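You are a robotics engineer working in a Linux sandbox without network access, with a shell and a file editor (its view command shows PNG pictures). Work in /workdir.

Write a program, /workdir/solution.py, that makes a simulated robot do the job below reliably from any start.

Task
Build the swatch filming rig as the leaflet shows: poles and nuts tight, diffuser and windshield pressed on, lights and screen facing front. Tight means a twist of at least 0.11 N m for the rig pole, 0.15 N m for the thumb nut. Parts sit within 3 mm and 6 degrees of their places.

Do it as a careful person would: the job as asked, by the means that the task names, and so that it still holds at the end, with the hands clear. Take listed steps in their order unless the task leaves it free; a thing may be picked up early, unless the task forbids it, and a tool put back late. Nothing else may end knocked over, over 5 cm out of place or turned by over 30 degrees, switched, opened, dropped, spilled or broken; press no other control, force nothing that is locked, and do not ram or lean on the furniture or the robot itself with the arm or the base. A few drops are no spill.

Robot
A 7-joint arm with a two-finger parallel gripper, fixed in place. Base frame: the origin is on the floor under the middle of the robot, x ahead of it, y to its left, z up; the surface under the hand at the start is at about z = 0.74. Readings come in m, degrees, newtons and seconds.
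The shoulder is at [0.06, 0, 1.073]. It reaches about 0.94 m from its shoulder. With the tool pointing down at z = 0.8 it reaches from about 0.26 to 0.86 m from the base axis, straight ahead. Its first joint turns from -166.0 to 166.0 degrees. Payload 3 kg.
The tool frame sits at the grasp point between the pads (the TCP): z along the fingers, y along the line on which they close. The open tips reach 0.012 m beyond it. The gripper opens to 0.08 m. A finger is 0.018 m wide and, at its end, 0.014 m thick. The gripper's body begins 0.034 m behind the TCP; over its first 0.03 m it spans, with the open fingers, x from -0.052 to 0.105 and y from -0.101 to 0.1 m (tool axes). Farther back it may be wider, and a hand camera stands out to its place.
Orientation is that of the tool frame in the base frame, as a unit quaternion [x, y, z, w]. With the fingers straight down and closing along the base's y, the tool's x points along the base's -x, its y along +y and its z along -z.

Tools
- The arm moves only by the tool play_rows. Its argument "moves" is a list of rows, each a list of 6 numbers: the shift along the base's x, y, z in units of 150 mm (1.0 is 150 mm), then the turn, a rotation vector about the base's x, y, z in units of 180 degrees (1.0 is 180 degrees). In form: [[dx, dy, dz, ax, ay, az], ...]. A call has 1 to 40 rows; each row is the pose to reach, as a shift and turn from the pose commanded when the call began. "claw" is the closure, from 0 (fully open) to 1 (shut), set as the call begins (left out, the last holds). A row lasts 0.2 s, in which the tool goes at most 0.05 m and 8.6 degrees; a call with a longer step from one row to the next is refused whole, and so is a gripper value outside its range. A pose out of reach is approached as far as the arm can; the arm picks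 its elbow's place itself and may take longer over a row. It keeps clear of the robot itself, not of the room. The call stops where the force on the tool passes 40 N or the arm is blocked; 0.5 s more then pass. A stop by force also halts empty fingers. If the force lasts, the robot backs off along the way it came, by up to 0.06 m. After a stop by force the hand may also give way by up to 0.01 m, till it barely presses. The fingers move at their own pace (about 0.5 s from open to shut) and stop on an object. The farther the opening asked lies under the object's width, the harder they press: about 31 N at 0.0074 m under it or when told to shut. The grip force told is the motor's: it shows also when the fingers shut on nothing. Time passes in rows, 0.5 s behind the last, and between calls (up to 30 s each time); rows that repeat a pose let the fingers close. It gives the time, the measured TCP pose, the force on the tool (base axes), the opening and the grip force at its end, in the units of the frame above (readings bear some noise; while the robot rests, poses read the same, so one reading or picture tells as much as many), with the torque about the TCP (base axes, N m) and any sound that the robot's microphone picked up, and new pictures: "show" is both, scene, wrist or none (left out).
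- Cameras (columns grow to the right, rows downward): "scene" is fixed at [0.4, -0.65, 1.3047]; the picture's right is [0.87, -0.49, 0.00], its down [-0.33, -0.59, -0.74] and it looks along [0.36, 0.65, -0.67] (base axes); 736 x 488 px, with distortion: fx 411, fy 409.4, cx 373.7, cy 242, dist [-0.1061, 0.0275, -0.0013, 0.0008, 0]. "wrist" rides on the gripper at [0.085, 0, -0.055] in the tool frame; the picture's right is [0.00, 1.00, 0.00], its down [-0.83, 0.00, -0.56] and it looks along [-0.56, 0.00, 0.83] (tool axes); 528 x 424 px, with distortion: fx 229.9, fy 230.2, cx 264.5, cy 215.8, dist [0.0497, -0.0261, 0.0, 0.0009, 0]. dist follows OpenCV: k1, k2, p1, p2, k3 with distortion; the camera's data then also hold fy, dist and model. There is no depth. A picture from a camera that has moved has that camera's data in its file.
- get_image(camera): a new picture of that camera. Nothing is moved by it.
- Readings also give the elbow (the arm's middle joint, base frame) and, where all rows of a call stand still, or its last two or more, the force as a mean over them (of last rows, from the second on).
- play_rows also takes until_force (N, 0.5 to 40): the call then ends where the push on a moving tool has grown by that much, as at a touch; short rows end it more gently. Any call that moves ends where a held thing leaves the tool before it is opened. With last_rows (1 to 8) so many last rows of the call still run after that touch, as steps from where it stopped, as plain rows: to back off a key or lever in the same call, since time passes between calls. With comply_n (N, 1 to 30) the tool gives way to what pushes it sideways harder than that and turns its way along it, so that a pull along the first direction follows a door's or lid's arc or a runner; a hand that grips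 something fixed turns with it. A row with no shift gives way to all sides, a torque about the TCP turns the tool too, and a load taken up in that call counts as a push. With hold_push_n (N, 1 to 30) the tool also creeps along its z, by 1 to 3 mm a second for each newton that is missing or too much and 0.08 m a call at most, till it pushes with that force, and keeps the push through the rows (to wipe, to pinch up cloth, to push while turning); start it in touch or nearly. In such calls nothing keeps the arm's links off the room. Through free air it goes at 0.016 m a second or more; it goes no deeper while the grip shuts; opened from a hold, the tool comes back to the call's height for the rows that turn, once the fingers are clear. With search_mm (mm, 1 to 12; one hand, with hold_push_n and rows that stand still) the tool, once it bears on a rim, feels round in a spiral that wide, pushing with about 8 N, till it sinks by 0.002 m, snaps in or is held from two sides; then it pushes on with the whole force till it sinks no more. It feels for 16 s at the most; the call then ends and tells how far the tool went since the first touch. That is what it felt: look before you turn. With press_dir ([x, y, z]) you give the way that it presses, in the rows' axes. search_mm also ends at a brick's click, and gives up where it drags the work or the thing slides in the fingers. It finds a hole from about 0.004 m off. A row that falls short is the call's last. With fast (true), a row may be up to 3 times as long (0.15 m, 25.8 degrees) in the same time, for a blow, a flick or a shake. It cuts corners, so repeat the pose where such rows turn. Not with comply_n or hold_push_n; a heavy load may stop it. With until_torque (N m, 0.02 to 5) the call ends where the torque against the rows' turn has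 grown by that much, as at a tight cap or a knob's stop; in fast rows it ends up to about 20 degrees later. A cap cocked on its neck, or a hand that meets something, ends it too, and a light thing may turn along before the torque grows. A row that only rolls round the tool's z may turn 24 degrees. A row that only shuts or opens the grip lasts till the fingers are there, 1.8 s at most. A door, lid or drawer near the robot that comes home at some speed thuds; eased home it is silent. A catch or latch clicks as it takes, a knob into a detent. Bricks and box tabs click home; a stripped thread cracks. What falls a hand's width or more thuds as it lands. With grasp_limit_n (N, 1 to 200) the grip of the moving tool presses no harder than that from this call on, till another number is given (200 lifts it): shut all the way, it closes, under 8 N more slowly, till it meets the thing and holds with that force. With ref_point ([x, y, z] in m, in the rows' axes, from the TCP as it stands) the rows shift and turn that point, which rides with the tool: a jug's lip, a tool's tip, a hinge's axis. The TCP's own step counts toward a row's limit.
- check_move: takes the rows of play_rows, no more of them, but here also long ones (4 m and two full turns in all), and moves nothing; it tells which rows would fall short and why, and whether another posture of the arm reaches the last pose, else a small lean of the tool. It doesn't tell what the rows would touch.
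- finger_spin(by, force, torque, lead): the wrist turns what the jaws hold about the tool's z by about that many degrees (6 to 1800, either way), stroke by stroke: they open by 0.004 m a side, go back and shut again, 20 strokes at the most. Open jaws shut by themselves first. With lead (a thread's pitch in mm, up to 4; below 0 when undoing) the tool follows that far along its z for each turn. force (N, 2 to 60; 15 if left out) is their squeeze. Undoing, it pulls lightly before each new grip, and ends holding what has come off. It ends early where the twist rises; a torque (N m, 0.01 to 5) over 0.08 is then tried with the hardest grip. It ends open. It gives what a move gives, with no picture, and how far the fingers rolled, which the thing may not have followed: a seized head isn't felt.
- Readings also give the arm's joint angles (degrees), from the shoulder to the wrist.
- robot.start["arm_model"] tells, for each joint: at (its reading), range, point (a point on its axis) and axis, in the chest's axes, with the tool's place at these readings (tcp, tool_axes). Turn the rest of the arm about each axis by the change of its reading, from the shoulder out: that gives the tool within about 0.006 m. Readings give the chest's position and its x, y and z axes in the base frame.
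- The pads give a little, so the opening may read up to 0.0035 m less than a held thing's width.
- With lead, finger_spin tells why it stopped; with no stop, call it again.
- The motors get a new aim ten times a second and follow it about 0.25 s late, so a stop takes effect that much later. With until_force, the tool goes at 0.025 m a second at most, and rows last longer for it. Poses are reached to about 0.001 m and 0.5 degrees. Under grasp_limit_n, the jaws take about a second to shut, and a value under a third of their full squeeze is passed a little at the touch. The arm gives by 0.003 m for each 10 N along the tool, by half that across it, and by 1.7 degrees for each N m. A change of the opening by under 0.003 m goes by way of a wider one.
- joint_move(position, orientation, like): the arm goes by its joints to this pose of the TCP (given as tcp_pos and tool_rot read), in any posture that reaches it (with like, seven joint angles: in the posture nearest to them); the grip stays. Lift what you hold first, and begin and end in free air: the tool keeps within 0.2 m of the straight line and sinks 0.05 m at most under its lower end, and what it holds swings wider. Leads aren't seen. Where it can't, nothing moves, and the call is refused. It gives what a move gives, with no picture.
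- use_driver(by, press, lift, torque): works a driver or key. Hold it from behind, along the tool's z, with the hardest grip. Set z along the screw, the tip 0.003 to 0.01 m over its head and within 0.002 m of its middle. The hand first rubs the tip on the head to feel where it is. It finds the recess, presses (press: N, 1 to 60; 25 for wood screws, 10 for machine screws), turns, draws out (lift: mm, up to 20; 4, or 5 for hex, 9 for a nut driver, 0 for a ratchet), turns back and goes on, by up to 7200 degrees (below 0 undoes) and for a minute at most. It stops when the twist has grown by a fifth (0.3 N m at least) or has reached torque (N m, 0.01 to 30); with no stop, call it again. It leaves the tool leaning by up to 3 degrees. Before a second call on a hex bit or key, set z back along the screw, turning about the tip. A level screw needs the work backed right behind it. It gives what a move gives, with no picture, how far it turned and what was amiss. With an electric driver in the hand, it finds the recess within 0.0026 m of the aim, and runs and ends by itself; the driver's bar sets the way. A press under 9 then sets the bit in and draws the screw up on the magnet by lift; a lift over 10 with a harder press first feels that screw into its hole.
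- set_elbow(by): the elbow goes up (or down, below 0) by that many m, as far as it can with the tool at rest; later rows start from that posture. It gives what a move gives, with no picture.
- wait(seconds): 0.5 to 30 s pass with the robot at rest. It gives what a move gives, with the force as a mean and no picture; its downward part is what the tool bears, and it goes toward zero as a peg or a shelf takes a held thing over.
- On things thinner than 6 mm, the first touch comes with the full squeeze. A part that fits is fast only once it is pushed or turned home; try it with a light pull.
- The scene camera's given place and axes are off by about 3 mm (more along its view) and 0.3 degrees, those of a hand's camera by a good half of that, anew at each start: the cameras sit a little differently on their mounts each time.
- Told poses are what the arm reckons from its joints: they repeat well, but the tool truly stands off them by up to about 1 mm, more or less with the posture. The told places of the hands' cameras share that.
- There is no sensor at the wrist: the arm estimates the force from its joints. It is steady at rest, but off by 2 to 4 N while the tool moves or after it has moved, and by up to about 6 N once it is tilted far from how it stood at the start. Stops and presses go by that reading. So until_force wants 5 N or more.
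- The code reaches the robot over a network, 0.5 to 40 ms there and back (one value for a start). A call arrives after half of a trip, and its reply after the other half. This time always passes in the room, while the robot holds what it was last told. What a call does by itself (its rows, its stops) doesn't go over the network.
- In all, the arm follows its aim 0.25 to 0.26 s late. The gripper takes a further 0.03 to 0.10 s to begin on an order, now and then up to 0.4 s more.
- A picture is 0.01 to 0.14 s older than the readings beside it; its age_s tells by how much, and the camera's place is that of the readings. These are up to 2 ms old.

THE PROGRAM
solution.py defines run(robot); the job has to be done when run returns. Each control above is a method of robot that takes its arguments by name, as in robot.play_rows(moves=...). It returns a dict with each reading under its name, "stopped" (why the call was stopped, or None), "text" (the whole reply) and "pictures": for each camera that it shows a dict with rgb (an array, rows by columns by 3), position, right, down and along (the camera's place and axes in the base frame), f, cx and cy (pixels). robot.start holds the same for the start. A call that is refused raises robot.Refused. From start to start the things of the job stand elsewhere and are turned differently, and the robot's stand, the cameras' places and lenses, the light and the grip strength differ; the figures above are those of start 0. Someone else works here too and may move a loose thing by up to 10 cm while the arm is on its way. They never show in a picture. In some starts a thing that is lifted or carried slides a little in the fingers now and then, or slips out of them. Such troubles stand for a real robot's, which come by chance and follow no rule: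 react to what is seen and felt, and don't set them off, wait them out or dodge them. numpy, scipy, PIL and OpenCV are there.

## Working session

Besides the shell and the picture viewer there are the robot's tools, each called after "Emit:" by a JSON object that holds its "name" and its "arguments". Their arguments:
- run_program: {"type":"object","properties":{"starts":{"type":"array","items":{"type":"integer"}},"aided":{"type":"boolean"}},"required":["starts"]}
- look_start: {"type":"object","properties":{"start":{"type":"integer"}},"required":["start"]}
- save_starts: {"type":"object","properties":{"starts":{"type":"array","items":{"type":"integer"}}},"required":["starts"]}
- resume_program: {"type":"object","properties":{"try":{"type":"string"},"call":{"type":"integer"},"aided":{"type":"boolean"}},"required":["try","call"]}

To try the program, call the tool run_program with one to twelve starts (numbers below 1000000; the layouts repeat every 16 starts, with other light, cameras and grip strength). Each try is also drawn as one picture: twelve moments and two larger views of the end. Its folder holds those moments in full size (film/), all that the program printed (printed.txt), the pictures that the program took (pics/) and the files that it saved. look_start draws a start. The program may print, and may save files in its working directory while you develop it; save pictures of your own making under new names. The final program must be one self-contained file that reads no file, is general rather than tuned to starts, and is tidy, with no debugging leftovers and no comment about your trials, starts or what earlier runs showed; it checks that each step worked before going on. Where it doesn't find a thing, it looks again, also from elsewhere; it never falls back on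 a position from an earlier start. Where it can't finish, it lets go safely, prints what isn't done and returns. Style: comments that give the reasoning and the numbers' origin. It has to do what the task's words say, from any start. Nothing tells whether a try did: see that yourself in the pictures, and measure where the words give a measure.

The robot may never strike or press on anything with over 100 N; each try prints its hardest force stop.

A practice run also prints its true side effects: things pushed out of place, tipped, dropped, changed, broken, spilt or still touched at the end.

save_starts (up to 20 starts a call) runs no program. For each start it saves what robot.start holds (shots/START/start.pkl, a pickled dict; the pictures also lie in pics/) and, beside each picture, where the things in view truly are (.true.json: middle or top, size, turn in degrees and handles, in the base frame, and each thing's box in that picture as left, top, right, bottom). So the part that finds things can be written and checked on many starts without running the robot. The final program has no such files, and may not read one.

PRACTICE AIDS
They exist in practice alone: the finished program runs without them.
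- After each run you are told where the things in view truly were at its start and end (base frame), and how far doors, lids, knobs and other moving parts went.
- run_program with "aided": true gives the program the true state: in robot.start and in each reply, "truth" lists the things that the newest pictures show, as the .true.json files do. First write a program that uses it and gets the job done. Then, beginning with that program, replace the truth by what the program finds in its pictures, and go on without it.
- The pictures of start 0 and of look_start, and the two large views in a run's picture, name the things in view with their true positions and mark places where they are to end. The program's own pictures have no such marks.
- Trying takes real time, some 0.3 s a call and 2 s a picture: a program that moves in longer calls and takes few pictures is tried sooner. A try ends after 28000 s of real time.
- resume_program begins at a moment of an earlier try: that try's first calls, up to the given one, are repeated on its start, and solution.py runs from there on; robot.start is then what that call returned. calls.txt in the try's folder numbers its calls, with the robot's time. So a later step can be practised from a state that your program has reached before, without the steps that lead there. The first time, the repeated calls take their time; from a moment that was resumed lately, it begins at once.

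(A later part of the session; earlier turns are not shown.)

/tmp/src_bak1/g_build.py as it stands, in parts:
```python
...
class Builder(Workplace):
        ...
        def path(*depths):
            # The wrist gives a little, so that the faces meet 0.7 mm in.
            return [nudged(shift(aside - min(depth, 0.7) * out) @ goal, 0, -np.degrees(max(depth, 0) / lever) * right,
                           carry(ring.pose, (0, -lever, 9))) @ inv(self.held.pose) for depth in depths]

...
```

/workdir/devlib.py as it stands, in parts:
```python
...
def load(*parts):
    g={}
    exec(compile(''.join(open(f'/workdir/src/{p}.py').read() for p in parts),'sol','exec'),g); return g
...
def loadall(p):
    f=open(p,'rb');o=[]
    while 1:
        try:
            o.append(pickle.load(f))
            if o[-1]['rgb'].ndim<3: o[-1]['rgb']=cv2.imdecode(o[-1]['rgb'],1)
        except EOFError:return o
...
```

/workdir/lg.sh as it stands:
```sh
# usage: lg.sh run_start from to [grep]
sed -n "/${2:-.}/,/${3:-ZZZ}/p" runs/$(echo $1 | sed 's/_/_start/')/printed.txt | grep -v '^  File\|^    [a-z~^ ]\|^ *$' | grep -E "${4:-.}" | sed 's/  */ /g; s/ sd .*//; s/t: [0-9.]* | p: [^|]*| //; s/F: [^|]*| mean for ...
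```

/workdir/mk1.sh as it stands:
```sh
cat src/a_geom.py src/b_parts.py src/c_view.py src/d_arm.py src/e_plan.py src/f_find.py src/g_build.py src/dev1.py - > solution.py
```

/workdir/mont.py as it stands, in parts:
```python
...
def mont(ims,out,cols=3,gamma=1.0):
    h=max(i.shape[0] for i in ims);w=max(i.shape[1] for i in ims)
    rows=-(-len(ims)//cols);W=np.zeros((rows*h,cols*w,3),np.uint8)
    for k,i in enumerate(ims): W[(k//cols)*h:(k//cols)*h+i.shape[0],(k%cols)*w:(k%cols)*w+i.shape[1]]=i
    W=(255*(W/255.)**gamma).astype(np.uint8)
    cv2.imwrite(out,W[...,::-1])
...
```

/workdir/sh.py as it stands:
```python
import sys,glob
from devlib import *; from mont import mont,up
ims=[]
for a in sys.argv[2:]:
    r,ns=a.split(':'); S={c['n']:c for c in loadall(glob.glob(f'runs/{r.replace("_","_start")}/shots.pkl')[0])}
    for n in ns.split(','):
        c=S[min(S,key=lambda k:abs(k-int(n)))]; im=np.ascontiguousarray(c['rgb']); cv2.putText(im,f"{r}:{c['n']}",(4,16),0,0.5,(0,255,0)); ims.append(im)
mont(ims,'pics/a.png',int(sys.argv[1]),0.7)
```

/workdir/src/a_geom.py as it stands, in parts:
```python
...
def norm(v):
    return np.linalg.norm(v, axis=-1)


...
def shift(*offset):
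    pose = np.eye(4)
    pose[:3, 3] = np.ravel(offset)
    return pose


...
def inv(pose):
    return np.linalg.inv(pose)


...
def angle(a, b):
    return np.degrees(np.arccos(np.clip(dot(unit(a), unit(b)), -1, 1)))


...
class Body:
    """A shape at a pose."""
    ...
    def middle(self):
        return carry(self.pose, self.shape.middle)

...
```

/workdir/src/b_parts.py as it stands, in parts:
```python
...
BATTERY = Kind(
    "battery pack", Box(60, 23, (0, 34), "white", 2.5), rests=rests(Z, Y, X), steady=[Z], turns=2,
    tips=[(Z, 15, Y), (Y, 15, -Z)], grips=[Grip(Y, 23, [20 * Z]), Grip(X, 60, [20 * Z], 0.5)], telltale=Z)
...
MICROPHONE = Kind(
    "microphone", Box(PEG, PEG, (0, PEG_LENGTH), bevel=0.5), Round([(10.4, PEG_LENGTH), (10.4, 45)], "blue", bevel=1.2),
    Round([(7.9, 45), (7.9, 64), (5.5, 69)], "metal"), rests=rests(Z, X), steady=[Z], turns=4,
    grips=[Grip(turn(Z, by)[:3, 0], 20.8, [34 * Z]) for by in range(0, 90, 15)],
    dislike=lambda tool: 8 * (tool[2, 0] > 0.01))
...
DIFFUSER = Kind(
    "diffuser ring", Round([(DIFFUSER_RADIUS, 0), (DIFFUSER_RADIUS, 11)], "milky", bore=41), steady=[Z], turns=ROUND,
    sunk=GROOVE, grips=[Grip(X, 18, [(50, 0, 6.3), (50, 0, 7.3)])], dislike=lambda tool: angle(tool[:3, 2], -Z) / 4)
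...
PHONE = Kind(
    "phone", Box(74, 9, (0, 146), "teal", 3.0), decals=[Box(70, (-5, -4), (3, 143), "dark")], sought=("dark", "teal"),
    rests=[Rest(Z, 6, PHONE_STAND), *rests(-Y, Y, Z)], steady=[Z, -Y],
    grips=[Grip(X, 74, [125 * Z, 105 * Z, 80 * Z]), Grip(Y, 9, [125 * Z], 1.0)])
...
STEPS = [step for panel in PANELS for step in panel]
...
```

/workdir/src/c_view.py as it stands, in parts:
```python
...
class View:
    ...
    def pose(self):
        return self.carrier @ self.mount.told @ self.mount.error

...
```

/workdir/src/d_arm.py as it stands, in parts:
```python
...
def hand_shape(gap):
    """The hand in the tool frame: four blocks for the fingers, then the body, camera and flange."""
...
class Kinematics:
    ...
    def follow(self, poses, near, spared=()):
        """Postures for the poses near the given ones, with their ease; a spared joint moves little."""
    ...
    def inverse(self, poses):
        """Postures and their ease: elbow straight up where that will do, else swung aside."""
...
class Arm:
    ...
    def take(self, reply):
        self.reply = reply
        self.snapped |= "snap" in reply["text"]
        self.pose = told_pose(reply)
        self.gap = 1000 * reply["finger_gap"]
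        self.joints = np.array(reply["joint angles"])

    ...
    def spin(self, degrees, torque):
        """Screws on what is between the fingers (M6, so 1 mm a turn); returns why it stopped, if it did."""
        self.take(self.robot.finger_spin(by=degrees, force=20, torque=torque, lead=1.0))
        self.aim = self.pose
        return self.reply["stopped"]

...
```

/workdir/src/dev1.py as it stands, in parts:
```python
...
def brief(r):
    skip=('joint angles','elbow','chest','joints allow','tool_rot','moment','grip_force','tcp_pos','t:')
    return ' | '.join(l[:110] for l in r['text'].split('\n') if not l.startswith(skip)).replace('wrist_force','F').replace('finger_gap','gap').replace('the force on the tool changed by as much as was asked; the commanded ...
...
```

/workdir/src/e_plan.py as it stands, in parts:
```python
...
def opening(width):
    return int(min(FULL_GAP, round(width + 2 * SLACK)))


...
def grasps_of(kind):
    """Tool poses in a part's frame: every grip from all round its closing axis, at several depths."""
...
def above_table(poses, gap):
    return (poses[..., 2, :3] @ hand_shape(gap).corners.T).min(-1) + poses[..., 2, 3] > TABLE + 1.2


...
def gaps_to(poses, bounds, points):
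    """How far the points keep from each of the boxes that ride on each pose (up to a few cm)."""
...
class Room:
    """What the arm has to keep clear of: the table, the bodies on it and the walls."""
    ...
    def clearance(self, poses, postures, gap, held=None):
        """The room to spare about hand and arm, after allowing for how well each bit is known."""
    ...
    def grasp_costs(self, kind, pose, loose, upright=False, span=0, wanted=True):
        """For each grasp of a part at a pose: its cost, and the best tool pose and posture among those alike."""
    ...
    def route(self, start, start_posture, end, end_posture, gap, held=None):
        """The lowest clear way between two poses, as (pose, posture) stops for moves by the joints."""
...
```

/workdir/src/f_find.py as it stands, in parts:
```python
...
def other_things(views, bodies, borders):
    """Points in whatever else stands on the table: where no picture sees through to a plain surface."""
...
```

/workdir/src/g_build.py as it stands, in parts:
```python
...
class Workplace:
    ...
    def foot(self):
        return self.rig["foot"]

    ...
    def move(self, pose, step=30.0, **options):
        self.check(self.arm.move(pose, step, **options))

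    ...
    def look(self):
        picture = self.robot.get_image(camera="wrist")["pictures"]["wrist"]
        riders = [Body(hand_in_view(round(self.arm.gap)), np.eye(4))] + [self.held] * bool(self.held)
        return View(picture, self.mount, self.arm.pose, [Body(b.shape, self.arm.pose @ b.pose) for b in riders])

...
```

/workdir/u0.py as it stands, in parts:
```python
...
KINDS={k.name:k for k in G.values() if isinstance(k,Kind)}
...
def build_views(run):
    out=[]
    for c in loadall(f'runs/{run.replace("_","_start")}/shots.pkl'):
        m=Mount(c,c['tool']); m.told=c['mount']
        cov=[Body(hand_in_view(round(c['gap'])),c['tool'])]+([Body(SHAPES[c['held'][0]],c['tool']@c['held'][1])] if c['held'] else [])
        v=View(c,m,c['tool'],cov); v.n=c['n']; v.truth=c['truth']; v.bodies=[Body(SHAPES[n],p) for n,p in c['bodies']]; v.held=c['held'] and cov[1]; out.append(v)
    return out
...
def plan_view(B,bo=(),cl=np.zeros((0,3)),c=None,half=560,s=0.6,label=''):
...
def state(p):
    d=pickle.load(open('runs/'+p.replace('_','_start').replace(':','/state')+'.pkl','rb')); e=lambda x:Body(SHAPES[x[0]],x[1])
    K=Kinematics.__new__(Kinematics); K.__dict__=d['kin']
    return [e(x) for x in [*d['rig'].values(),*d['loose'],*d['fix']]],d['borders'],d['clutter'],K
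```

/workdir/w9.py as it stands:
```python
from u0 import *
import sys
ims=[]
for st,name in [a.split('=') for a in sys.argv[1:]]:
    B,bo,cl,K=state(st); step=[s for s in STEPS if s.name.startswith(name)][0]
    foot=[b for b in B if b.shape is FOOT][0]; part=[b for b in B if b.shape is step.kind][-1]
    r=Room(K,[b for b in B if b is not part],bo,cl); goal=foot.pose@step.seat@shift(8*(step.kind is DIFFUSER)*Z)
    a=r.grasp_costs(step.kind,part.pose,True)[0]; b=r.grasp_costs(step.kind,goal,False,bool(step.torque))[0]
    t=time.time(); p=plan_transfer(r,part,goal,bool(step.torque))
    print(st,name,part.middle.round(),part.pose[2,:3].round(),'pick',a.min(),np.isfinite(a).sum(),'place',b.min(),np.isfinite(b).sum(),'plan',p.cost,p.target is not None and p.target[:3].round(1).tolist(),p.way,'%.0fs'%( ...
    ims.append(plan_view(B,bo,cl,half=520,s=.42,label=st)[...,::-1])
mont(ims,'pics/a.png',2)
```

```bash
cd /workdir; for r in runs/027_* runs/028_* runs/034_*; do echo -n "$r: "; grep -E '^   spin' $r/printed.txt | sed -E 's/^   spin ([0-9]+) \[ *([-0-9.]+) +([-0-9.]+) +([-0-9.]+) *\].*/\4/' | awk '{printf "%.1f ", $1}'; echo; done; grep -E '^   spin' runs/028_start48/printed.txt | head -3; sed -n '350,356p' runs/034_start74/calls.txt | cut -c1-300
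```

```text
runs/027_start48: -1.8 -1.7 -1.5 -1.8 -1.5 -3.6 -4.0 0.4 -2.3 -3.5 
runs/027_start50: -3.2 -2.7 -2.3 -2.6 -6.0 -2.3 -4.1 
runs/027_start51: -0.2 -1.2 -4.4 -2.0 -4.9 -6.1 -1.7 -5.9 -6.2 
runs/027_start59: -3.3 -2.9 -3.0 -5.6 -6.6 -2.8 -5.9 -6.2 
runs/028_start49: -2.1 -3.3 -2.1 -3.2 -2.0 -4.5 -6.2 -6.3 -2.4 -4.0 -6.4 -5.9 
runs/028_start52: -2.2 -3.1 -1.7 -2.3 -2.9 -5.0 -7.3 -6.9 -1.8 -3.9 -6.0 -6.2 
runs/028_start53: -1.7 -2.0 -1.6 -3.3 -0.9 -2.4 -5.3 -6.7 -6.8 
runs/028_start54: -2.3 -3.3 -2.2 -3.0 -2.6 -5.2 -7.7 -7.1 -2.3 -4.4 -6.0 -5.7 
runs/028_start55: -0.9 -1.2 -1.1 -1.2 -2.1 -4.1 -6.2 -6.2 -1.6 -2.6 -3.8 -3.6 
runs/028_start56: -1.8 -2.7 -1.3 -2.3 -0.9 -1.7 -3.6 -3.9 -1.9 -3.3 -4.6 -5.0 
runs/028_start57: -1.9 -2.5 -1.7 -3.1 -1.8 -3.1 -3.8 -3.9 -1.3 -2.8 -4.0 -3.7 
runs/028_start58: -2.1 -2.7 -2.2 -3.6 -2.5 -4.2 -6.7 -6.4 -2.2 -4.4 -5.8 -6.4 
runs/028_start60: -2.2 -3.1 -2.8 -3.4 -2.0 -3.9 -6.1 -6.3 -2.5 -4.8 -6.7 -6.8 
runs/028_start61: -3.1 -3.8 -2.7 -2.7 -2.5 -4.9 -7.3 -7.4 -0.9 -2.4 -3.1 -2.8 
runs/028_start62: -1.4 -1.9 -2.3 -3.4 -1.1 -1.7 -4.0 -4.1 -1.9 -4.1 -6.0 -5.9 
runs/028_start63: -2.0 -3.0 -1.5 -2.1 -1.7 -2.2 -5.0 -4.3 -2.7 -4.9 -7.1 -6.7 
runs/034_start65: -2.7 -4.2 -2.3 -3.6 -2.0 -3.9 -5.6 -5.4 -1.7 -3.5 -5.5 -5.4 
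runs/034_start70: -2.4 -3.4 -2.2 -3.7 -2.0 -4.0 -6.1 -5.9 -2.1 -4.1 -6.0 -5.8 
runs/034_start74: -0.9 -0.9 -0.6 -0.9 -0.1 -1.7 -2.6 -2.3 -1.5 -1.7 -2.1 -0.2 -0.1 0.2 0.9 2.0 
runs/034_start79: -2.8 -3.6 -2.4 -3.0 -1.6 -3.3 -4.4 -4.3 -2.0 -3.0 -5.7 -5.9 
350 815.9 s play_rows
351 816.0 s get_image
352 855.4 s finger_spin
353 856.1 s play_rows
354 906.3 s finger_spin
355 907.0 s play_rows
356 957.3 s finger_spingrep: runs/028_start48/printed.txt: No such file or directory
```

```bash
cd /workdir; ls runs/034_start74/*.pkl | tr '\n' ' '; cat > x_spin.py <<'EOF'
RESUME='/workdir/runs/034_start74/state325.pkl'
def HOOK(b):
    arm=b.arm; arm.aim=arm.pose
    def show(t):
        b.look(); print(t,arm.pose[:3,3],arm.joints[6],[(x['name'][:9],x['centre'],x['yaw'],x['tilt']) for x in b.robot.truth if x['name'] in('thumb nut','rig foot')])
    show('start')
    for k in range(3):
        r=arm.spin(120,0.23); print(arm.reply['text'].replace('\n',' | ')[:700]); show(k)
    raise KeyboardInterrupt
EOF
sh mk1.sh < x_spin.py
```

```text
runs/034_start74/shots.pkl runs/034_start74/state1003.pkl runs/034_start74/state101.pkl runs/034_start74/state1038.pkl runs/034_start74/state1074.pkl runs/034_start74/state1096.pkl runs/034_start74/state1135.pkl runs/034_start74/state1141.pkl runs/034_start74/state1172.pkl runs/034_start74/state1175.pkl runs/034_start74/state1189.pkl runs/034_start74/state1242.pkl runs/034_start74/state126.pkl runs/034_start74/state160.pkl runs/034_start74/state196.pkl runs/034_start74/state229.pkl runs/034_start74/state247.pkl runs/034_start74/state263.pkl runs/034_start74/state272.pkl runs/034_start74/state289.pkl runs/034_start74/state325.pkl runs/034_start74/state372.pkl runs/034_start74/state405.pkl runs/034_start74/state418.pkl runs/034_start74/state438.pkl runs/034_start74/state456.pkl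 runs/034_start74/state489.pkl runs/034_start74/state49.pkl runs/034_start74/state508.pkl runs/034_start74/state524.pkl runs/034_start74/state558.pkl runs/034_start74/state575.pkl runs/034_start74/state591.pkl runs/034_start74/state623.pkl runs/034_start74/state657.pkl runs/034_start74/state677.pkl runs/034_start74/state714.pkl runs/034_start74/state748.pkl runs/034_start74/state788.pkl runs/034_start74/state817.pkl runs/034_start74/state84.pkl runs/034_start74/state844.pkl runs/034_start74/state872.pkl runs/034_start74/state899.pkl runs/034_start74/state924.pkl runs/034_start74/state951.pkl runs/034_start74/state976.pkl 
```

Emit:
{"name": "resume_program", "arguments": {"try": "034_start74", "call": 357, "aided": true}}

```text
start 74: the program ran to its end; ended at 1001 s after 7 calls; force stops 0; side effects: none; picture: runs/035_start74/film.png
truly, at the start (base frame, m): rig foot middle [0.512, 0.378, 0.756], turned 120.0 degrees; cross bar middle [0.621, 0.494, 0.748], turned -37.0 degrees; ring light middle [0.453, 0.61, 0.749], turned -45.0 degrees; microphone middle [0.376, 0.317, 0.774], turned -62.0 degrees; fill light middle [0.701, 0.238, 0.781], turned -38.0 degrees; colour filter middle [0.766, 0.397, 0.769], turned -45.0 degrees; shutter remote middle [0.824, 0.322, 0.765], turned -4.0 degrees; battery pack middle [0.806, 0.031, 0.757], turned 57.0 degrees; phone middle [0.872, 0.228, 0.819], turned -57.0 degrees; rig pole middle [0.362, 0.487, 0.789], turned -68.0 degrees; rig pole middle [0.232, 0.563, 0.789], turned -49.0 degrees; thumb nut middle [0.52, 0.175, 0.747], turned -40.0 degrees; thumb nut middle [0.574, 0.159, 0.747], turned -42.0 degrees; diffuser ring middle [0.355, 0.737, 0.745], turned -26.0 degrees; foam windshield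 middle [0.636, 0.199, 0.757], turned -52.0 degrees
truly, at the end (base frame, m): rig foot middle [0.511, 0.377, 0.756], turned 121.0 degrees; cross bar middle [0.486, 0.361, 0.847], turned -59.0 degrees; ring light middle [0.453, 0.61, 0.749], turned -45.0 degrees; microphone middle [0.376, 0.317, 0.774], turned -62.0 degrees; fill light middle [0.701, 0.238, 0.781], turned -38.0 degrees; colour filter middle [0.766, 0.397, 0.769], turned -45.0 degrees; shutter remote middle [0.824, 0.322, 0.765], turned -4.0 degrees; battery pack middle [0.494, 0.367, 0.769], turned -60.0 degrees; phone middle [0.872, 0.228, 0.819], turned -57.0 degrees; rig pole middle [0.437, 0.444, 0.814], turned -173.0 degrees; rig pole middle [0.533, 0.28, 0.814], turned -33.0 degrees; thumb nut middle [0.437, 0.444, 0.863], turned -23.0 degrees; thumb nut middle [0.533, 0.28, 0.863], turned 90.0 degrees; diffuser ring middle [0.355, 0.737, 0.745], turned -26.0 degrees; foam windshield middle [0.636, 0.199, 0.757], turned -52.0 degrees; parts block middle [0.68, 0.256, 0.749], turned -38.0 degrees
```

```bash
cd /workdir; head -12 runs/035_start74/printed.txt | cut -c1-800; sed -n '352,368p' runs/034_start74/calls.txt | cut -c1-100; sh lg.sh 034_74 "RECOVER 372" "STEP right nut 4" "TRUE|foot|FIND" | head
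```

```text
mount [2.15 1.   0.9 ] [-0.21  0.07 -0.02] 3286 325 01:35:16
start [437.  442.3 876.2] -13.7 [('rig foot', [0.511, 0.377, 0.756], 121.0, 0), ('thumb nut', [0.437, 0.444, 0.863], -10.0, 0), ('thumb nut', [0.533, 0.28, 0.863], 90.0, 0)]
t: 968.3 | tcp_pos: [0.4373, 0.4425, 0.8758] | tool_rot: [0.498, 0.867, 0.0, 0.0] | wrist_force: [1.8, -0.6, 1.3] | mean force: [1.37, -0.12, 1.47] | moment: [-0.12, 0.16, 0.02] | finger_gap: 0.039 | grip_force: 0.1 | joint angles: [58.5, 22.0, -8.9, 120.6, 5.5, 37.8, 105.6] | elbow: [0.1721, 0.1579, 1.3361] | chest position: [0.0, -0.0001, 1.0731] | chest axes: [[1.0, 0.0, 0.0], [0.0, 1.0, 0.0], [0.0, 0.0, 1.0]] | fingers rolled: 120.0 | strokes: 2
0 [437.3 442.5 875.8] 105.6 [('rig foot', [0.511, 0.377, 0.756], 121.0, 0), ('thumb nut', [0.437, 0.444, 0.863], -22.0, 0), ('thumb nut', [0.533, 0.28, 0.863], 90.0, 0)]
t: 984.9 | tcp_pos: [0.4376, 0.442, 0.8765] | tool_rot: [0.495, 0.869, -0.002, 0.002] | wrist_force: [1.5, -0.4, 2.0] | mean force: [1.27, -0.15, 1.74] | moment: [0.02, 0.33, 0.07] | finger_gap: 0.0397 | grip_force: 0.0 | joint angles: [70.7, 23.2, -21.4, 120.2, 12.9, 38.9, 100.2] | elbow: [0.1531, 0.1741, 1.333] | chest position: [0.0, -0.0001, 1.0731] | chest axes: [[1.0, 0.0, 0.0], [0.0, 1.0, 0.0], [0.0, 0.0, 1.0]] | fingers rolled: 120.0 | strokes: 2
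1 [437.6 442.  876.5] 100.2 [('rig foot', [0.511, 0.377, 0.756], 121.0, 0), ('thumb nut', [0.437, 0.444, 0.863], -23.0, 0), ('thumb nut', [0.533, 0.28, 0.863], 90.0, 0)]
t: 1000.7 | tcp_pos: [0.4386, 0.4419, 0.8765] | tool_rot: [0.496, 0.868, -0.005, 0.0] | wrist_force: [1.9, 0.6, 2.4] | mean force: [1.31, 0.11, 2.11] | moment: [-0.11, 0.11, 0.02] | finger_gap: 0.0397 | grip_force: 0.0 | joint angles: [70.5, 23.4, -21.4, 119.8, 12.9, 39.5, 100.1] | elbow: [0.154, 0.1749, 1.3319] | chest position: [0.0, -0.0001, 1.0731] | chest axes: [[1.0, 0.0, 0.0], [0.0, 1.0, 0.0], [0.0, 0.0, 1.0]] | fingers rolled: 120.0 | strokes: 2
2 [438.6 441.9 876.5] 100.1 [('rig foot', [0.511, 0.377, 0.756], 121.0, 0), ('thumb nut', [0.437, 0.444, 0.863], -23.0, 0), ('thumb nut', [0.533, 0.28, 0.863], 90.0, 0)]
Traceback (most recent call last):
  File "solution.py", line 2334, in run
    HOOK(b)
    ~~~~^^^
352 855.4 s finger_spin
353 856.1 s play_rows
354 906.3 s finger_spin
355 907.0 s play_rows
356 957.3 s finger_spin
357 958.0 s play_rows
358 1024.4 s finger_spin
359 1025.1 s play_rows
360 1082.4 s finger_spin
361 1083.1 s play_rows
362 1143.2 s finger_spin
363 1144.0 s play_rows
364 1205.1 s finger_spin
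365 1205.8 s play_rows
366 1266.7 s finger_spin
367 1267.4 s play_rows
368 1268.1 s play_rows
 FIND thumb nut 4 0.01 (([408., 414., 753.]), -115, array([ 1., 0., -0.]), 1)
 FIND thumb nut 8 0.26 (([982., -7., 753.]), 26, array([1., 0., 0.]), 1)
 FIND thumb nut 12 0.20 (([963., 9., 753.]), -42, array([ 1., 0., -0.]), 1)
 FIND thumb nut 16 0.21 (([951., 22., 753.]), -119, array([ 1., 0., -0.]), 1)
 FIND fill light 4 0.75 (([701., 237., 781.]), -38, array([ 0., -0., 1.]), 2)
 FIND fill light 6 0.73 (([701., 238., 781.]), -38, array([ 0., -0., 1.]), 2)
 confirm 476 *foot=61
 down true-goal [ 0.69 -0.82 -0.29] 120.0 1 ('foot', ([ 1.51, 0.21, -0.74]), 121.0, 0)
 down true-goal [ 0.69 -0.82 -0.29] 120.0 1 ('foot', ([ 1.51, 0.21, -0.74]), 121.0, 0)
 TRUE MOVE 485 fill light [701. 238. 781.] [456. 414. 878.] 0 tcp [460. 416. 931.]
```

```bash
cd /workdir; cat > x_spin.py <<'EOF'
RESUME='/workdir/runs/034_start74/state325.pkl'
def HOOK(b):
    arm=b.arm; arm.aim=home=arm.pose
    def show(t):
        b.look(); print(t,arm.pose[:3,3],arm.joints[6],[(x['name'][:9],x['centre'],x['yaw'],x['tilt']) for x in b.robot.truth if x['name'] in('thumb nut','rig foot')])
    for f,dz in((20,0),(30,0),(50,0),(20,-4),(30,-4),(50,-4),(12,-4)):
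        arm.move(shift(dz*Z)@home); arm.take(b.robot.finger_spin(by=100,force=f,torque=0.23,lead=1.0)); arm.aim=arm.pose
        print(f,dz,brief(arm.reply)); show('')
    raise KeyboardInterrupt
EOF
sh mk1.sh < x_spin.py
```

```text
(no output)
```

Emit:
{"name": "resume_program", "arguments": {"try": "034_start74", "call": 357, "aided": true}}

```text
start 74: the program ran to its end; ended at 1063 s after 21 calls; force stops 0; side effects: none; picture: runs/036_start74/film.png
truly, at the start (base frame, m): rig foot middle [0.512, 0.378, 0.756], turned 120.0 degrees; cross bar middle [0.621, 0.494, 0.748], turned -37.0 degrees; ring light middle [0.453, 0.61, 0.749], turned -45.0 degrees; microphone middle [0.376, 0.317, 0.774], turned -62.0 degrees; fill light middle [0.701, 0.238, 0.781], turned -38.0 degrees; colour filter middle [0.766, 0.397, 0.769], turned -45.0 degrees; shutter remote middle [0.824, 0.322, 0.765], turned -4.0 degrees; battery pack middle [0.806, 0.031, 0.757], turned 57.0 degrees; phone middle [0.872, 0.228, 0.819], turned -57.0 degrees; rig pole middle [0.362, 0.487, 0.789], turned -68.0 degrees; rig pole middle [0.232, 0.563, 0.789], turned -49.0 degrees; thumb nut middle [0.52, 0.175, 0.747], turned -40.0 degrees; thumb nut middle [0.574, 0.159, 0.747], turned -42.0 degrees; diffuser ring middle [0.355, 0.737, 0.745], turned -26.0 degrees; foam windshield middle [0.636, 0.199, 0.757], turned -52.0 degrees
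truly, at the end (base frame, m): rig foot middle [0.511, 0.377, 0.756], turned 121.0 degrees; cross bar middle [0.486, 0.361, 0.847], turned -59.0 degrees; ring light middle [0.453, 0.61, 0.749], turned -45.0 degrees; microphone middle [0.376, 0.317, 0.774], turned -62.0 degrees; fill light middle [0.701, 0.238, 0.781], turned -38.0 degrees; colour filter middle [0.766, 0.397, 0.769], turned -45.0 degrees; shutter remote middle [0.824, 0.322, 0.765], turned -4.0 degrees; battery pack middle [0.495, 0.367, 0.769], turned -60.0 degrees; phone middle [0.872, 0.228, 0.819], turned -57.0 degrees; rig pole middle [0.437, 0.444, 0.814], turned -173.0 degrees; rig pole middle [0.534, 0.28, 0.814], turned -33.0 degrees; thumb nut middle [0.437, 0.444, 0.863], turned -30.0 degrees; thumb nut middle [0.534, 0.28, 0.863], turned 90.0 degrees; diffuser ring middle [0.355, 0.737, 0.745], turned -26.0 degrees; foam windshield middle [0.636, 0.199, 0.757], turned -52.0 degrees; parts block middle [0.68, 0.256, 0.749], turned -38.0 degrees
```

```bash
cd /workdir; head -16 runs/036_start74/printed.txt | cut -c1-220
```

```text
mount [2.15 1.   0.9 ] [-0.21  0.07 -0.02] 3286 325 01:36:31
20 0 F: [1.6, 0.8, 0.4] | mean force: [1.15, 0.94, 0.96] | gap: 0.0387 | fingers rolled: 100.0 | strokes: 2
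 [437.4 442.7 876.2] 86.4 [('rig foot', [0.511, 0.377, 0.756], 121.0, 0), ('thumb nut', [0.437, 0.444, 0.863], -22.0, 0), ('thumb nut', [0.533, 0.28, 0.863], 90.0, 0)]
30 0 F: [1.0, 0.9, 1.4] | mean force: [1.36, 0.29, 1.41] | gap: 0.0387 | fingers rolled: 100.0 | strokes: 3
 [437.7 442.7 876.1] 90.0 [('rig foot', [0.511, 0.377, 0.756], 121.0, 0), ('thumb nut', [0.437, 0.444, 0.863], -23.0, 0), ('thumb nut', [0.533, 0.28, 0.863], 90.0, 0)]
50 0 F: [1.0, 0.7, 1.1] | mean force: [0.86, 0.17, 1.34] | gap: 0.0397 | fingers rolled: 38.0 | strokes: 2 | stopped: the twist at the wrist rose to the torque asked for
 [436.7 442.5 876.2] 9.9 [('rig foot', [0.511, 0.377, 0.756], 121.0, 0), ('thumb nut', [0.437, 0.444, 0.863], -23.0, 0), ('thumb nut', [0.533, 0.28, 0.863], 90.0, 0)]
20 -4 F: [1.5, -0.1, 2.5] | mean force: [1.66, 0.08, 2.44] | gap: 0.04 | fingers rolled: 44.0 | strokes: 2 | stopped: the twist at the wrist rose to the torque asked for
 [436.6 442.9 872.6] 50.0 [('rig foot', [0.511, 0.377, 0.756], 121.0, 0), ('thumb nut', [0.437, 0.444, 0.863], -25.0, 0), ('thumb nut', [0.533, 0.28, 0.863], 90.0, 0)]
30 -4 F: [1.9, -0.4, 1.2] | mean force: [1.68, -0.27, 1.28] | gap: 0.04 | fingers rolled: 11.0 | strokes: 2 | stopped: the twist at the wrist rose to the torque asked for
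 [436.8 442.8 871.8] 10.8 [('rig foot', [0.511, 0.377, 0.756], 121.0, 0), ('thumb nut', [0.437, 0.444, 0.863], -29.0, 0), ('thumb nut', [0.533, 0.28, 0.863], 90.0, 0)]
50 -4 F: [0.5, 0.4, 2.0] | mean force: [0.39, 0.32, 1.83] | gap: 0.04 | fingers rolled: 100.0 | strokes: 3
 [437.9 442.5 872.2] 92.9 [('rig foot', [0.511, 0.377, 0.756], 121.0, 0), ('thumb nut', [0.437, 0.444, 0.863], -30.0, 0), ('thumb nut', [0.534, 0.28, 0.863], 90.0, 0)]
12 -4 F: [0.1, 0.5, 0.2] | mean force: [0.86, 0.24, 0.13] | gap: 0.0403 | fingers rolled: 100.0 | strokes: 2
 [437.4 443.2 872.2] 90.3 [('rig foot', [0.511, 0.377, 0.756], 121.0, 0), ('thumb nut', [0.437, 0.444, 0.863], -30.0, 0), ('thumb nut', [0.534, 0.28, 0.863], 90.0, 0)]
Traceback (most recent call last):
```

```bash
cd /workdir; sh lg.sh 034_74 "STEP diffuser 748" "STEP diffuser 899" "STEP|pick|REFUSED|Trying|set|!" 330 | head -24; python3 - <<'EOF'
import pickle
for s in range(0,16):
    d=pickle.load(open(f'shots/{s}/start.pkl','rb')) if __import__('os').path.exists(f'shots/{s}/start.pkl') else None
    if d and s==0: print(d['arm_model']['range'], list(d))
EOF
python3 w9.py 034_74:748=diff 034_74:788=diff 034_65:155=batt
```

```text
[[-164.0, 164.0], [-99.0, 99.0], [-164.0, 164.0], [6.0, 174.0], [-164.0, 164.0], [-33.0, 179.0], [-209.0, 119.0]] ['stopped', 'text', 't', 'tcp_pos', 'tool_rot', 'wrist_force', 'moment', 'finger_gap', 'grip_force', 'joint angles', 'elbow', 'chest position', 'chest axes', 'pictures', 'arm_model']
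034_74:748 diff [355. 736. 744.] [-0. -0.  1.] pick 0.0015149049509199568 70 place 7.196729669689288 20 plan 14.550699010484749 False None 5s foot [511. 375. 756.] 121 was [512. 378. 756.]
034_74:788 diff [355. 736. 744.] [-0. -0.  1.] pick 0.0015149049509199568 70 place 7.40370696930569 20 plan 14.798084432577115 False None 6s foot [511. 377. 757.] 121 was [512. 378. 756.]
034_65:155 batt [ 722. -558.  757.] [-0. -0.  1.] pick inf 0 place 3.189164194877952 26 plan inf False None 1s foot [599. -84. 757.] -90 was [599. -83. 756.]
```

View /workdir/pics/a.png

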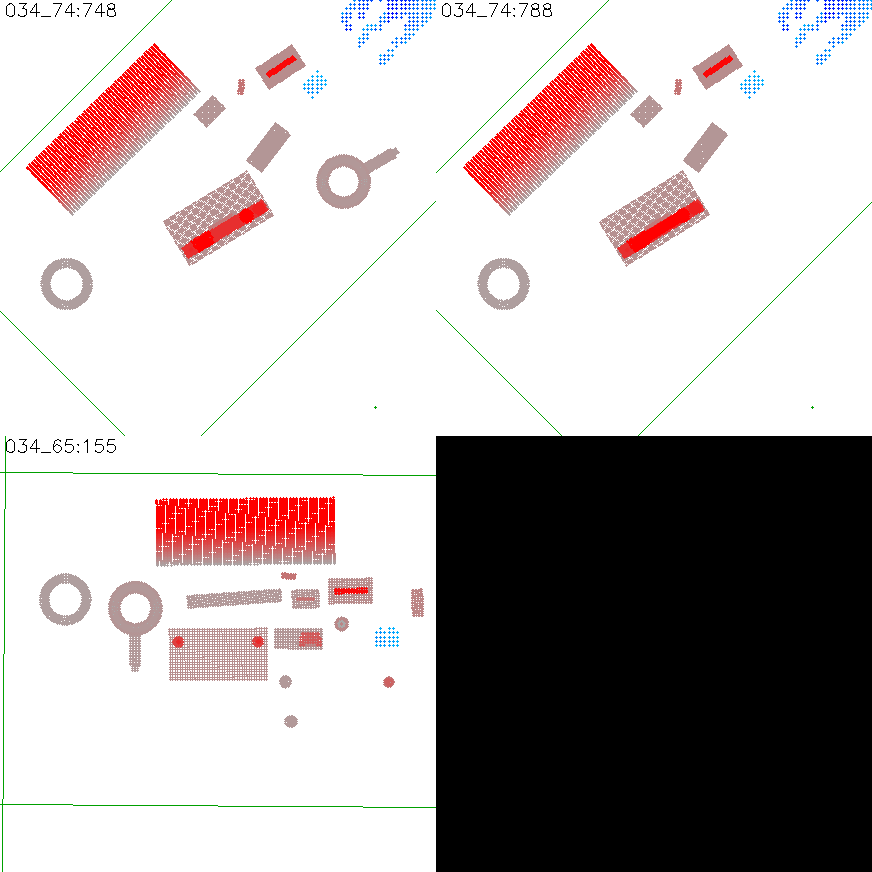

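```bash
cd /workdir; sh lg.sh 034_74 "STEP diffuser 788" "RECOVER 872" "STEP|pick|REFUSED|Trying|set|!" 330 | head -14; python3 - <<'EOF'
from u0 import *
for c in loadall('runs/034_start74/shots.pkl'):
    if 805<c['n']<822: print(c['n'],c['joints'],c['tool'][:3,3],c['by'],c['held'] and c['held'][1][:3].round(2).tolist())
    if 805<c['n']<812 and c['held']: C=c
B,bo,cl,K=state('034_74:788'); foot=B[0]; B=[b for b in B if b.shape is not DIFFUSER]
r=Room(K,B,bo,cl); held=Body(DIFFUSER,C['held'][1]); st=[s for s in STEPS if s.kind is DIFFUSER][0]
goals=foot.pose@st.seat@shift(8*Z)@DIFFUSER.alike
costs,post=r.costs(shift(Z)@goals@inv(held.pose),30)
for k in np.flatnonzero(np.isfinite(costs)): print(k,costs[k],post[k])
k=costs.argmin(); P=shift(-50*foot.pose[:3,1])@goals[k]@inv(held.pose); q=K.follow(P,post[k])[0][0]
print(P)
for p,qq in r.route(shift(35*Z)@C['tool'],K.follow(shift(35*Z)@C['tool'],C['joints'])[0][0],P,q,18,held): print(p[:3,3],qq)
EOF
```

```text
STEP diffuser 788 1992.0 01:09:18
 pick diffuser ring 788 cost 14.8 tilt 45 gap 30 [50. -2. 18.] [61. 66. 9. 70. 73. 12. 83.] None False
 ! 811 joint_move REFUSED it found no way there; nothing moved
 ! 813 joint_move REFUSED it found no way there; nothing moved
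 ! 815 joint_move REFUSED it found no way there; nothing moved
 ! 817 joint_move REFUSED it found no way there; nothing moved
Trying again: the arm fell short (None).
 set 823 [ 0.36 -0.3 -0.23] [-0.04 0. -0.14] F: [1.3, -1.7, 1.8] | gap: 0.0173
 set true-goal [ 0. -0. 8.5] 169.0 0 ('foot', ([ 1.31, 0.51, -0.59]), 121.0, 0)
STEP diffuser 844 2083.0 01:10:42
 pick diffuser ring 844 cost 14.6 tilt 45 gap 30 [ 2. 50. 18.] [-18. 46. 9. 103. 120. 16. 35.] None False
 ! 866 joint_move REFUSED it found no way there; nothing moved
 ! 868 joint_move REFUSED it found no way there; nothing moved
 ! 870 joint_move REFUSED it found no way there; nothing moved
820 [  1.3  34.6  -2.4 116.  -74.2  43.9 -42.7] [651.5 -91.  801.2] bring [[0.0, 0.71, 0.71, -11.58], [1.0, -0.0, -0.0, -50.0], [-0.0, 0.71, -0.71, 14.05]]Traceback (most recent call last):
  File "<stdin>", line 6, in <module>
NameError: name 'C' is not defined. Did you mean: 'c'?
```

```bash
cd /workdir; sed -n '800,820p' runs/034_start74/calls.txt | tr '\n' ';'; cat > r1.py <<'EOF'
from u0 import *
for c in loadall('runs/034_start74/shots.pkl'):
    if 795<c['n']<812 and c['held']: C=c
B,bo,cl,K=state('034_74:788'); foot=B[0]; B=[b for b in B if b.shape is not DIFFUSER]
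r=Room(K,B,bo,cl); held=Body(DIFFUSER,C['held'][1]); st=[s for s in STEPS if s.kind is DIFFUSER][0]
goals=foot.pose@st.seat@shift(8*Z)@DIFFUSER.alike
costs,post=r.costs(shift(Z)@goals@inv(held.pose),30)
for k in np.flatnonzero(np.isfinite(costs)): print(k,costs[k],post[k])
k=costs.argmin(); P=shift(-50*foot.pose[:3,1])@goals[k]@inv(held.pose); q=K.follow(P,post[k])[0][0]
print(P,C['joints'])
for p,qq in r.route(shift(35*Z)@C['tool'],K.follow(shift(35*Z)@C['tool'],C['joints'])[0][0],P,q,18,held): print(p[:3,3],qq)
EOF
python3 r1.py
```

```text
800 2014.4 s get_image;801 2016.4 s play_rows;802 2016.4 s get_image;803 2017.3 s play_rows;804 2018.4 s play_rows;805 2018.4 s get_image;806 2019.9 s play_rows;807 2021.1 s joint_move;808 2023.5 s joint_move;809 2025.8 s joint_move;810 2028.1 s joint_move;811 2029.7 s joint_move;812 2030.8 s joint_move;813 2031.8 s joint_move;814 2041.0 s joint_move;815 2042.2 s joint_move;816 2042.2 s get_image;817 2044.2 s play_rows;818 2044.2 s get_image;819 2047.6 s play_rows;820 2048.5 s play_rows;12 2.9203737974121418 [  34.15   44.37    0.07   63.57    2.09  116.97 -177.12]
13 2.0347299941446217 [  30.79   44.88    0.13   65.34   11.12  115.38 -186.29]
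14 1.8298520822362017 [  27.84   46.87    0.26   65.64   20.02  115.87 -195.42]
15 1.7810506283432035 [   9.39   52.86   26.5    65.92   14.35  113.97 -195.04]
16 2.354666215308179 [  -2.37   63.85   46.13   64.82    9.18  113.73 -195.04]
17 3.3099392188374246 [  -8.56   77.34   61.62   62.5     4.1   114.93 -195.04]
18 5.65033490496254 [  -7.01   83.16   62.45   58.67   10.32  118.21 -202.02]
[[  0.34   0.37  -0.86 576.39]
 [  0.8   -0.6    0.06 374.19]
 [ -0.5   -0.71  -0.5  955.99]
 [  0.     0.     0.     1.  ]] [60.1 66.  10.1 70.3 72.3 11.5 82.8]
[405.6 733.8 872.6] [63.1  50.74  4.32 81.27 66.82 15.61 94.03]
[576.39 374.19 955.99] [  15.19   75.62   38.76   26.8     3.27  129.51 -186.08]
```

```bash
cd /workdir; cat >> r1.py <<'EOF'
for k in np.flatnonzero(np.isfinite(costs)):
    print(k,K.follow(np.array([shift(-by*foot.pose[:3,1])@goals[k]@inv(held.pose) for by in range(-30,70,10)]),post[k])[1])
EOF
python3 r1.py | tail -7; cat > r2.py <<'EOF'
from u0 import *
B,bo,cl,K=state('034_65:155'); part=[b for b in B if b.shape is BATTERY][0]
g=grasps_of(BATTERY); poses=(part.pose@BATTERY.alike[:,None]@g.poses).reshape(-1,4,4); w=np.tile(g.width,2)
ok=(np.abs(poses[:,2,1])<.05)&above_table(poses,35); poses,w=poses[ok],w[ok]
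q,e=K.inverse(poses); k=e>0.0; poses,w,q,e=poses[k],w[k],q[k],e[k]
print(len(poses), cl[norm(cl[:,:2]-part.middle[:2])<200].min(0),cl[norm(cl[:,:2]-part.middle[:2])<200].max(0))
for name,r in (('all',Room(K,[b for b in B if b is not part],bo,cl)),('noclutter',Room(K,[b for b in B if b is not part],bo)),('nophone',Room(K,[b for b in B if b is not part and b.shape is not PHONE],bo,cl))):
    print(name)
    rows=[]
    for P,W,Q,E in zip(poses,w,q,e):
        T=np.array([shift(up*Z)@P@shift(-back*Z) for back,up in((0,0),(25,0),(25,50))]); qq,ee=K.follow(T,Q)
        rows.append((r.clearance(T,qq,opening(W)).min(),ee.min(),W,angle(P[:3,2],-Z),P[2,0],P[2,3]))
    rows=np.array(rows); rows=rows[rows[:,1]>0]; print(rows[np.argsort(-rows[:,0])][:5])
EOF
python3 r2.py; python3 sh.py 2 034_65:160,162,164,166
```

```text
12 [ 1.66  1.53  1.39  1.23  1.05  0.84  0.54 -1.   -1.   -1.  ]
13 [ 1.44  1.46  1.44  1.29  1.12  0.92  0.66  0.21 -1.   -1.  ]
14 [ 0.77  0.81  0.85  0.9   0.96  0.94  0.69  0.31 -1.   -1.  ]
15 [ 0.77  0.82  0.87  0.93  0.99  0.94  0.7   0.3  -1.   -1.  ]
16 [ 0.79  0.83  0.88  0.93  0.98  0.89  0.62  0.   -1.   -1.  ]
17 [ 0.84  0.87  0.9   0.92  0.95  0.77  0.44 -1.   -1.   -1.  ]
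18 [ 0.32  0.37  0.41  0.46  0.51  0.57 -1.   -1.   -1.   -1.  ]
118 [ 560. -750.  759.] [ 840. -460.  871.]
all
[[-10.3    0.53  23.    37.5    0.61 762.33]
 [-10.3    0.53  23.    37.5    0.61 762.33]
 [-11.49   0.49  23.    37.5    0.61 762.33]
 [-11.49   0.49  23.    37.5    0.61 762.33]
 [-11.67   0.47  23.    45.     0.71 762.07]]
noclutter
[[ 25.     0.3   23.    37.5    0.61 768.33]
 [ 25.     0.34  23.    37.5    0.61 771.33]
 [ 25.     0.36  23.    37.5    0.61 772.83]
 [ 25.     0.38  23.    37.5    0.61 774.33]
 [ 25.     0.34  23.    37.5    0.61 762.33]]
nophone
[[ -0.46   0.34  60.    37.5    0.61 762.33]
 [ -0.46   0.34  60.    37.5    0.61 762.33]
 [ -3.49   0.07  60.    37.5    0.61 762.33]
 [ -3.49   0.07  60.    37.5    0.61 762.33]
 [ -4.7    0.28  60.    37.5    0.61 762.33]]
```

View /workdir/pics/a.png

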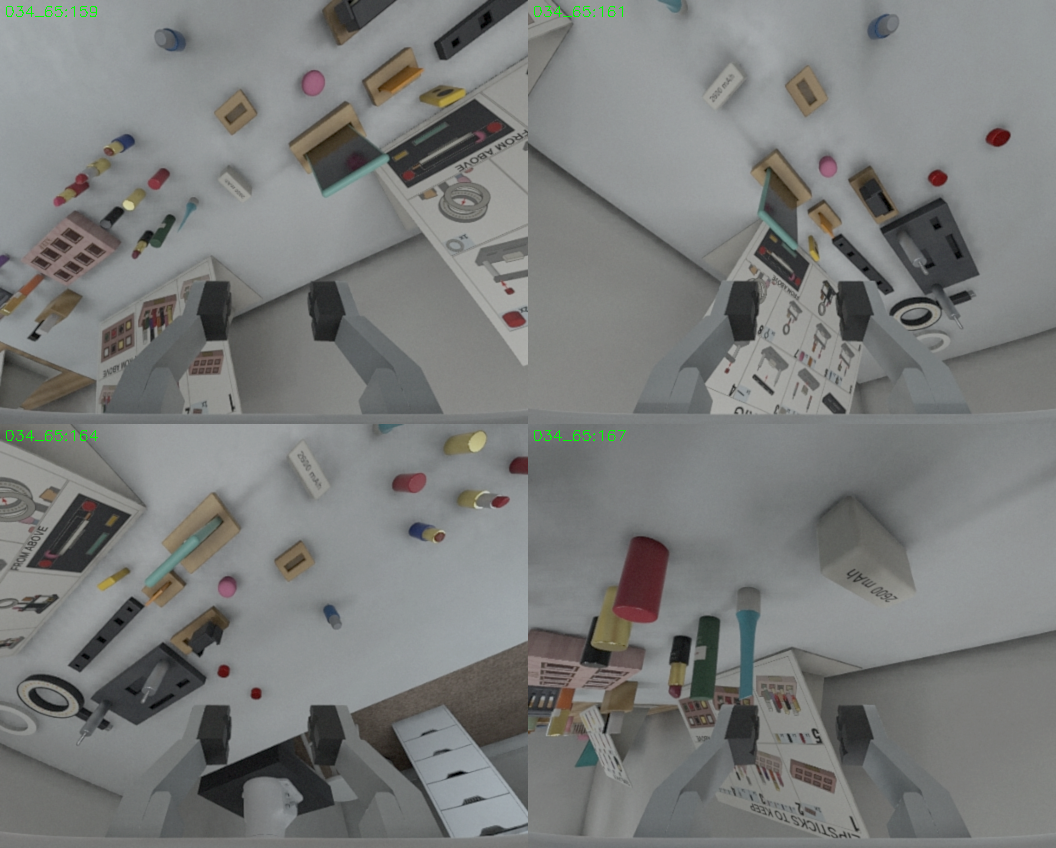

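```bash
cd /workdir; python3 - <<'EOF'
from u0 import *
for s in ('034_65:155',):
    B,bo,cl,K=state(s); c=cl[norm(cl[:,:2]-[640,-485])<70]
    for z in np.unique(c[:,2]): p=c[c[:,2]==z]; print(z,len(p),p[:,:2].min(0),p[:,:2].max(0))
import glob
s=sorted(glob.glob('runs/028_start49/state*.pkl'))[0]; cl=pickle.load(open(s,'rb'))['clutter'];c=cl[norm(cl[:,:2]-[640,-485])<70]
for z in np.unique(c[:,2]): p=c[c[:,2]==z]; print(z,len(p),p[:,:2].min(0),p[:,:2].max(0))
print({t['name']:(t['centre'],t.get('size')) for c in loadall('runs/034_start65/shots.pkl')[:60] for t in c['truth'] if t['name'] not in KINDS})
EOF
```

```text
759.0 27 [ 620. -510.] [ 660. -460.]
773.0 18 [ 620. -500.] [ 650. -460.]
787.0 6 [ 630. -480.] [ 650. -460.]
759.0 28 [ 620. -510.] [ 660. -460.]
773.0 17 [ 620. -500.] [ 650. -460.]
787.0 9 [ 620. -480.] [ 650. -460.]
{'parts block': ([0.635, -0.275, 0.749], [0.11, 0.044, 0.018]), 'phone rest': ([0.749, -0.398, 0.753], [0.1, 0.056, 0.026]), 'remote rest': ([0.638, -0.485, 0.748], [0.05, 0.04, 0.016])}
```

```bash
cd /workdir; cat > r2.py <<'EOF'
from u0 import *
B,bo,cl,K=state('034_65:155'); part=[b for b in B if b.shape is BATTERY][0]
import glob
cl2=pickle.load(open(sorted(glob.glob('runs/028_start49/state*.pkl'))[0],'rb'))['clutter']
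V=[v for v in build_views('034_65') if 155<v.n<172]; print([v.n for v in V])
cl3=other_things(V,B,bo); cl4=other_things(V[:4],B,bo)
both=cl[KDTree(cl3).query(cl)[0]<1]
ims=[]
for name,c in (('65',cl),('49',cl2),('new',cl3),('new4',cl4),('both',both)):
    r=Room(K,[b for b in B if b is not part],bo,c)
    print(name,r.grasp_costs(BATTERY,part.pose,True)[0].min())
    ims.append(plan_view(B,bo,c,c=part.middle,half=200,s=.8,label=name)[...,::-1])
mont(ims,'pics/a.png',3)
EOF
python3 r2.py
```

```text
[157, 159, 161, 163, 164, 167, 169]
65 inf
49 inf
new inf
new4 inf
both inf
```

View /workdir/pics/a.png

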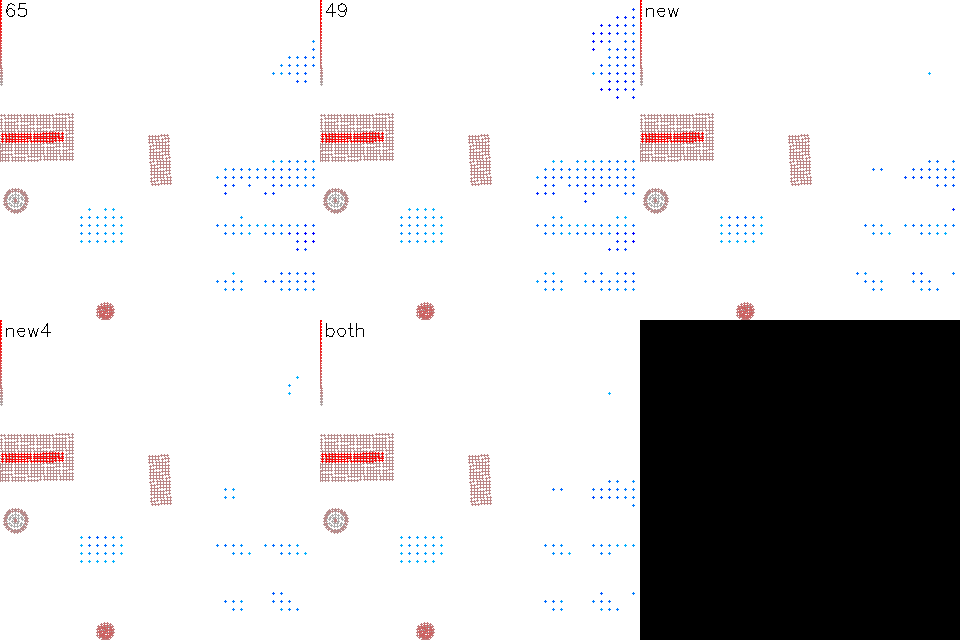

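```bash
cd /workdir; cat > r2.py <<'EOF'
from u0 import *
B,bo,cl,K=state('034_65:155'); part=[b for b in B if b.shape is BATTERY][0]
g=grasps_of(BATTERY); poses=(part.pose@BATTERY.alike[:1,None]@g.poses).reshape(-1,4,4); w=g.width
ok=(np.abs(poses[:,2,1])<.05)&above_table(poses,35); poses,w=poses[ok],w[ok]
q,e=K.inverse(poses); k=e>0.0; poses,w,q,e=poses[k],w[k],q[k],e[k]
S={'phone':[b for b in B if b.shape is PHONE][0].points,'rest':cl[norm(cl[:,:2]-[640,-485])<70],'other':cl[cl[:,1]<-560],'mic':[b for b in B if b.shape is MICROPHONE][0].points}
for P,W,Q,E in zip(poses,w,q,e):
    if P[2,0]<0 or P[2,3]<770: continue
    T=np.array([shift(up*Z)@P@shift(-back*Z) for back,up in((0,0),(25,0),(25,50))]); qq,ee=K.follow(T,Q)
    out=''
    for n,p in S.items():
        gp=gaps_to(T,hand_shape(opening(W)).bounds,p); out+=' %s %.0f@%s'%(n,gp.min(),''.join(map(str,np.unravel_index(gp.argmin(),gp.shape))))
    if abs(P[2,3]-772)<1.4: print(W,'%.0f %.0f'%(angle(P[:3,2],-Z),P[2,3]),ee,out)
EOF
python3 r2.py; sh lg.sh 028_49 "mount" "STEP cross" "pick|Trying" 200;  sh lg.sh 034_65 "mount" "STEP cross" "pick|Trying" 200
```

```text
23 52 771 [0.59 0.95 1.15]  phone 50@00 rest -0@05 other -12@15 mic 25@09
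23 52 772 [0.6  0.96 1.15]  phone 50@00 rest 1@05 other -10@15 mic 25@09
23 45 771 [0.55 0.94 1.13]  phone 50@00 rest 8@05 other -10@05 mic 30@09
23 45 773 [0.56 0.95 1.13]  phone 50@00 rest 9@05 other -11@05 mic 31@09
23 37 771 [0.34 0.65 0.55]  phone 43@04 rest 15@05 other -13@05 mic 43@09
23 37 773 [0.36 0.65 0.54]  phone 43@04 rest 16@05 other -13@05 mic 44@09
60 53 771 [0.42 0.83 1.04]  phone -15@09 rest 7@05 other 50@00 mic 50@00
60 53 772 [0.44 0.84 1.05]  phone -15@09 rest 9@05 other 50@00 mic 50@00
60 45 771 [0.35 0.81 1.02]  phone -15@09 rest 15@05 other 50@00 mic 50@00
60 45 773 [0.37 0.82 1.02]  phone -15@09 rest 16@05 other 50@00 mic 50@00
 pick rig pole 49 cost 0.0 tilt 0 gap 34 [ 0. -0. 67.] [ 24. 12. -0. 154. -0. 14. -186.] None False
 pick rig pole 84 cost 0.0 tilt 0 gap 34 [ 0. 0. 67.] [ 31. 25. 0. 129. -0. 26. 31.] None False
 pick phone 118 cost 14.6 tilt 8 gap 80 [ 0. -0. 116.] [-31. 57. 0. 62. 5. 54. -34.] None [520. 320. 740.]
 pick battery pack 144 cost 11.0 tilt 38 gap 72 [-0. 2. 34.] [ -31. 83. -16. 36. -22. 39. -111.] None False
 pick rig pole 49 cost 0.0 tilt 0 gap 34 [ 0. 0. 67.] [ 31. 25. 0. 129. 0. 26. 91.] None False
Trying again: the rig pole slipped out of the grip.
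 pick rig pole 88 cost 0.0 tilt 0 gap 34 [ 0. 0. 67.] [ 30. 25. -0. 129. -0. 26. -104.] None False
 pick rig pole 120 cost 0.0 tilt 0 gap 34 [ 0. 0. 67.] [ 24. 12. -0. 154. -0. 14. -51.] None False
Trying again: the hand can't get at the battery pack or its place.
Trying again: the hand can't get at the battery pack or its place.
Trying again: the hand can't get at the battery pack or its place.
 pick phone 292 cost 14.7 tilt 8 gap 80 [ 0. -0. 117.] [-31. 57. 0. 62. 5. 54. -34.] None [540. 280. 740.]
Trying again: the phone slipped out of the grip.
```

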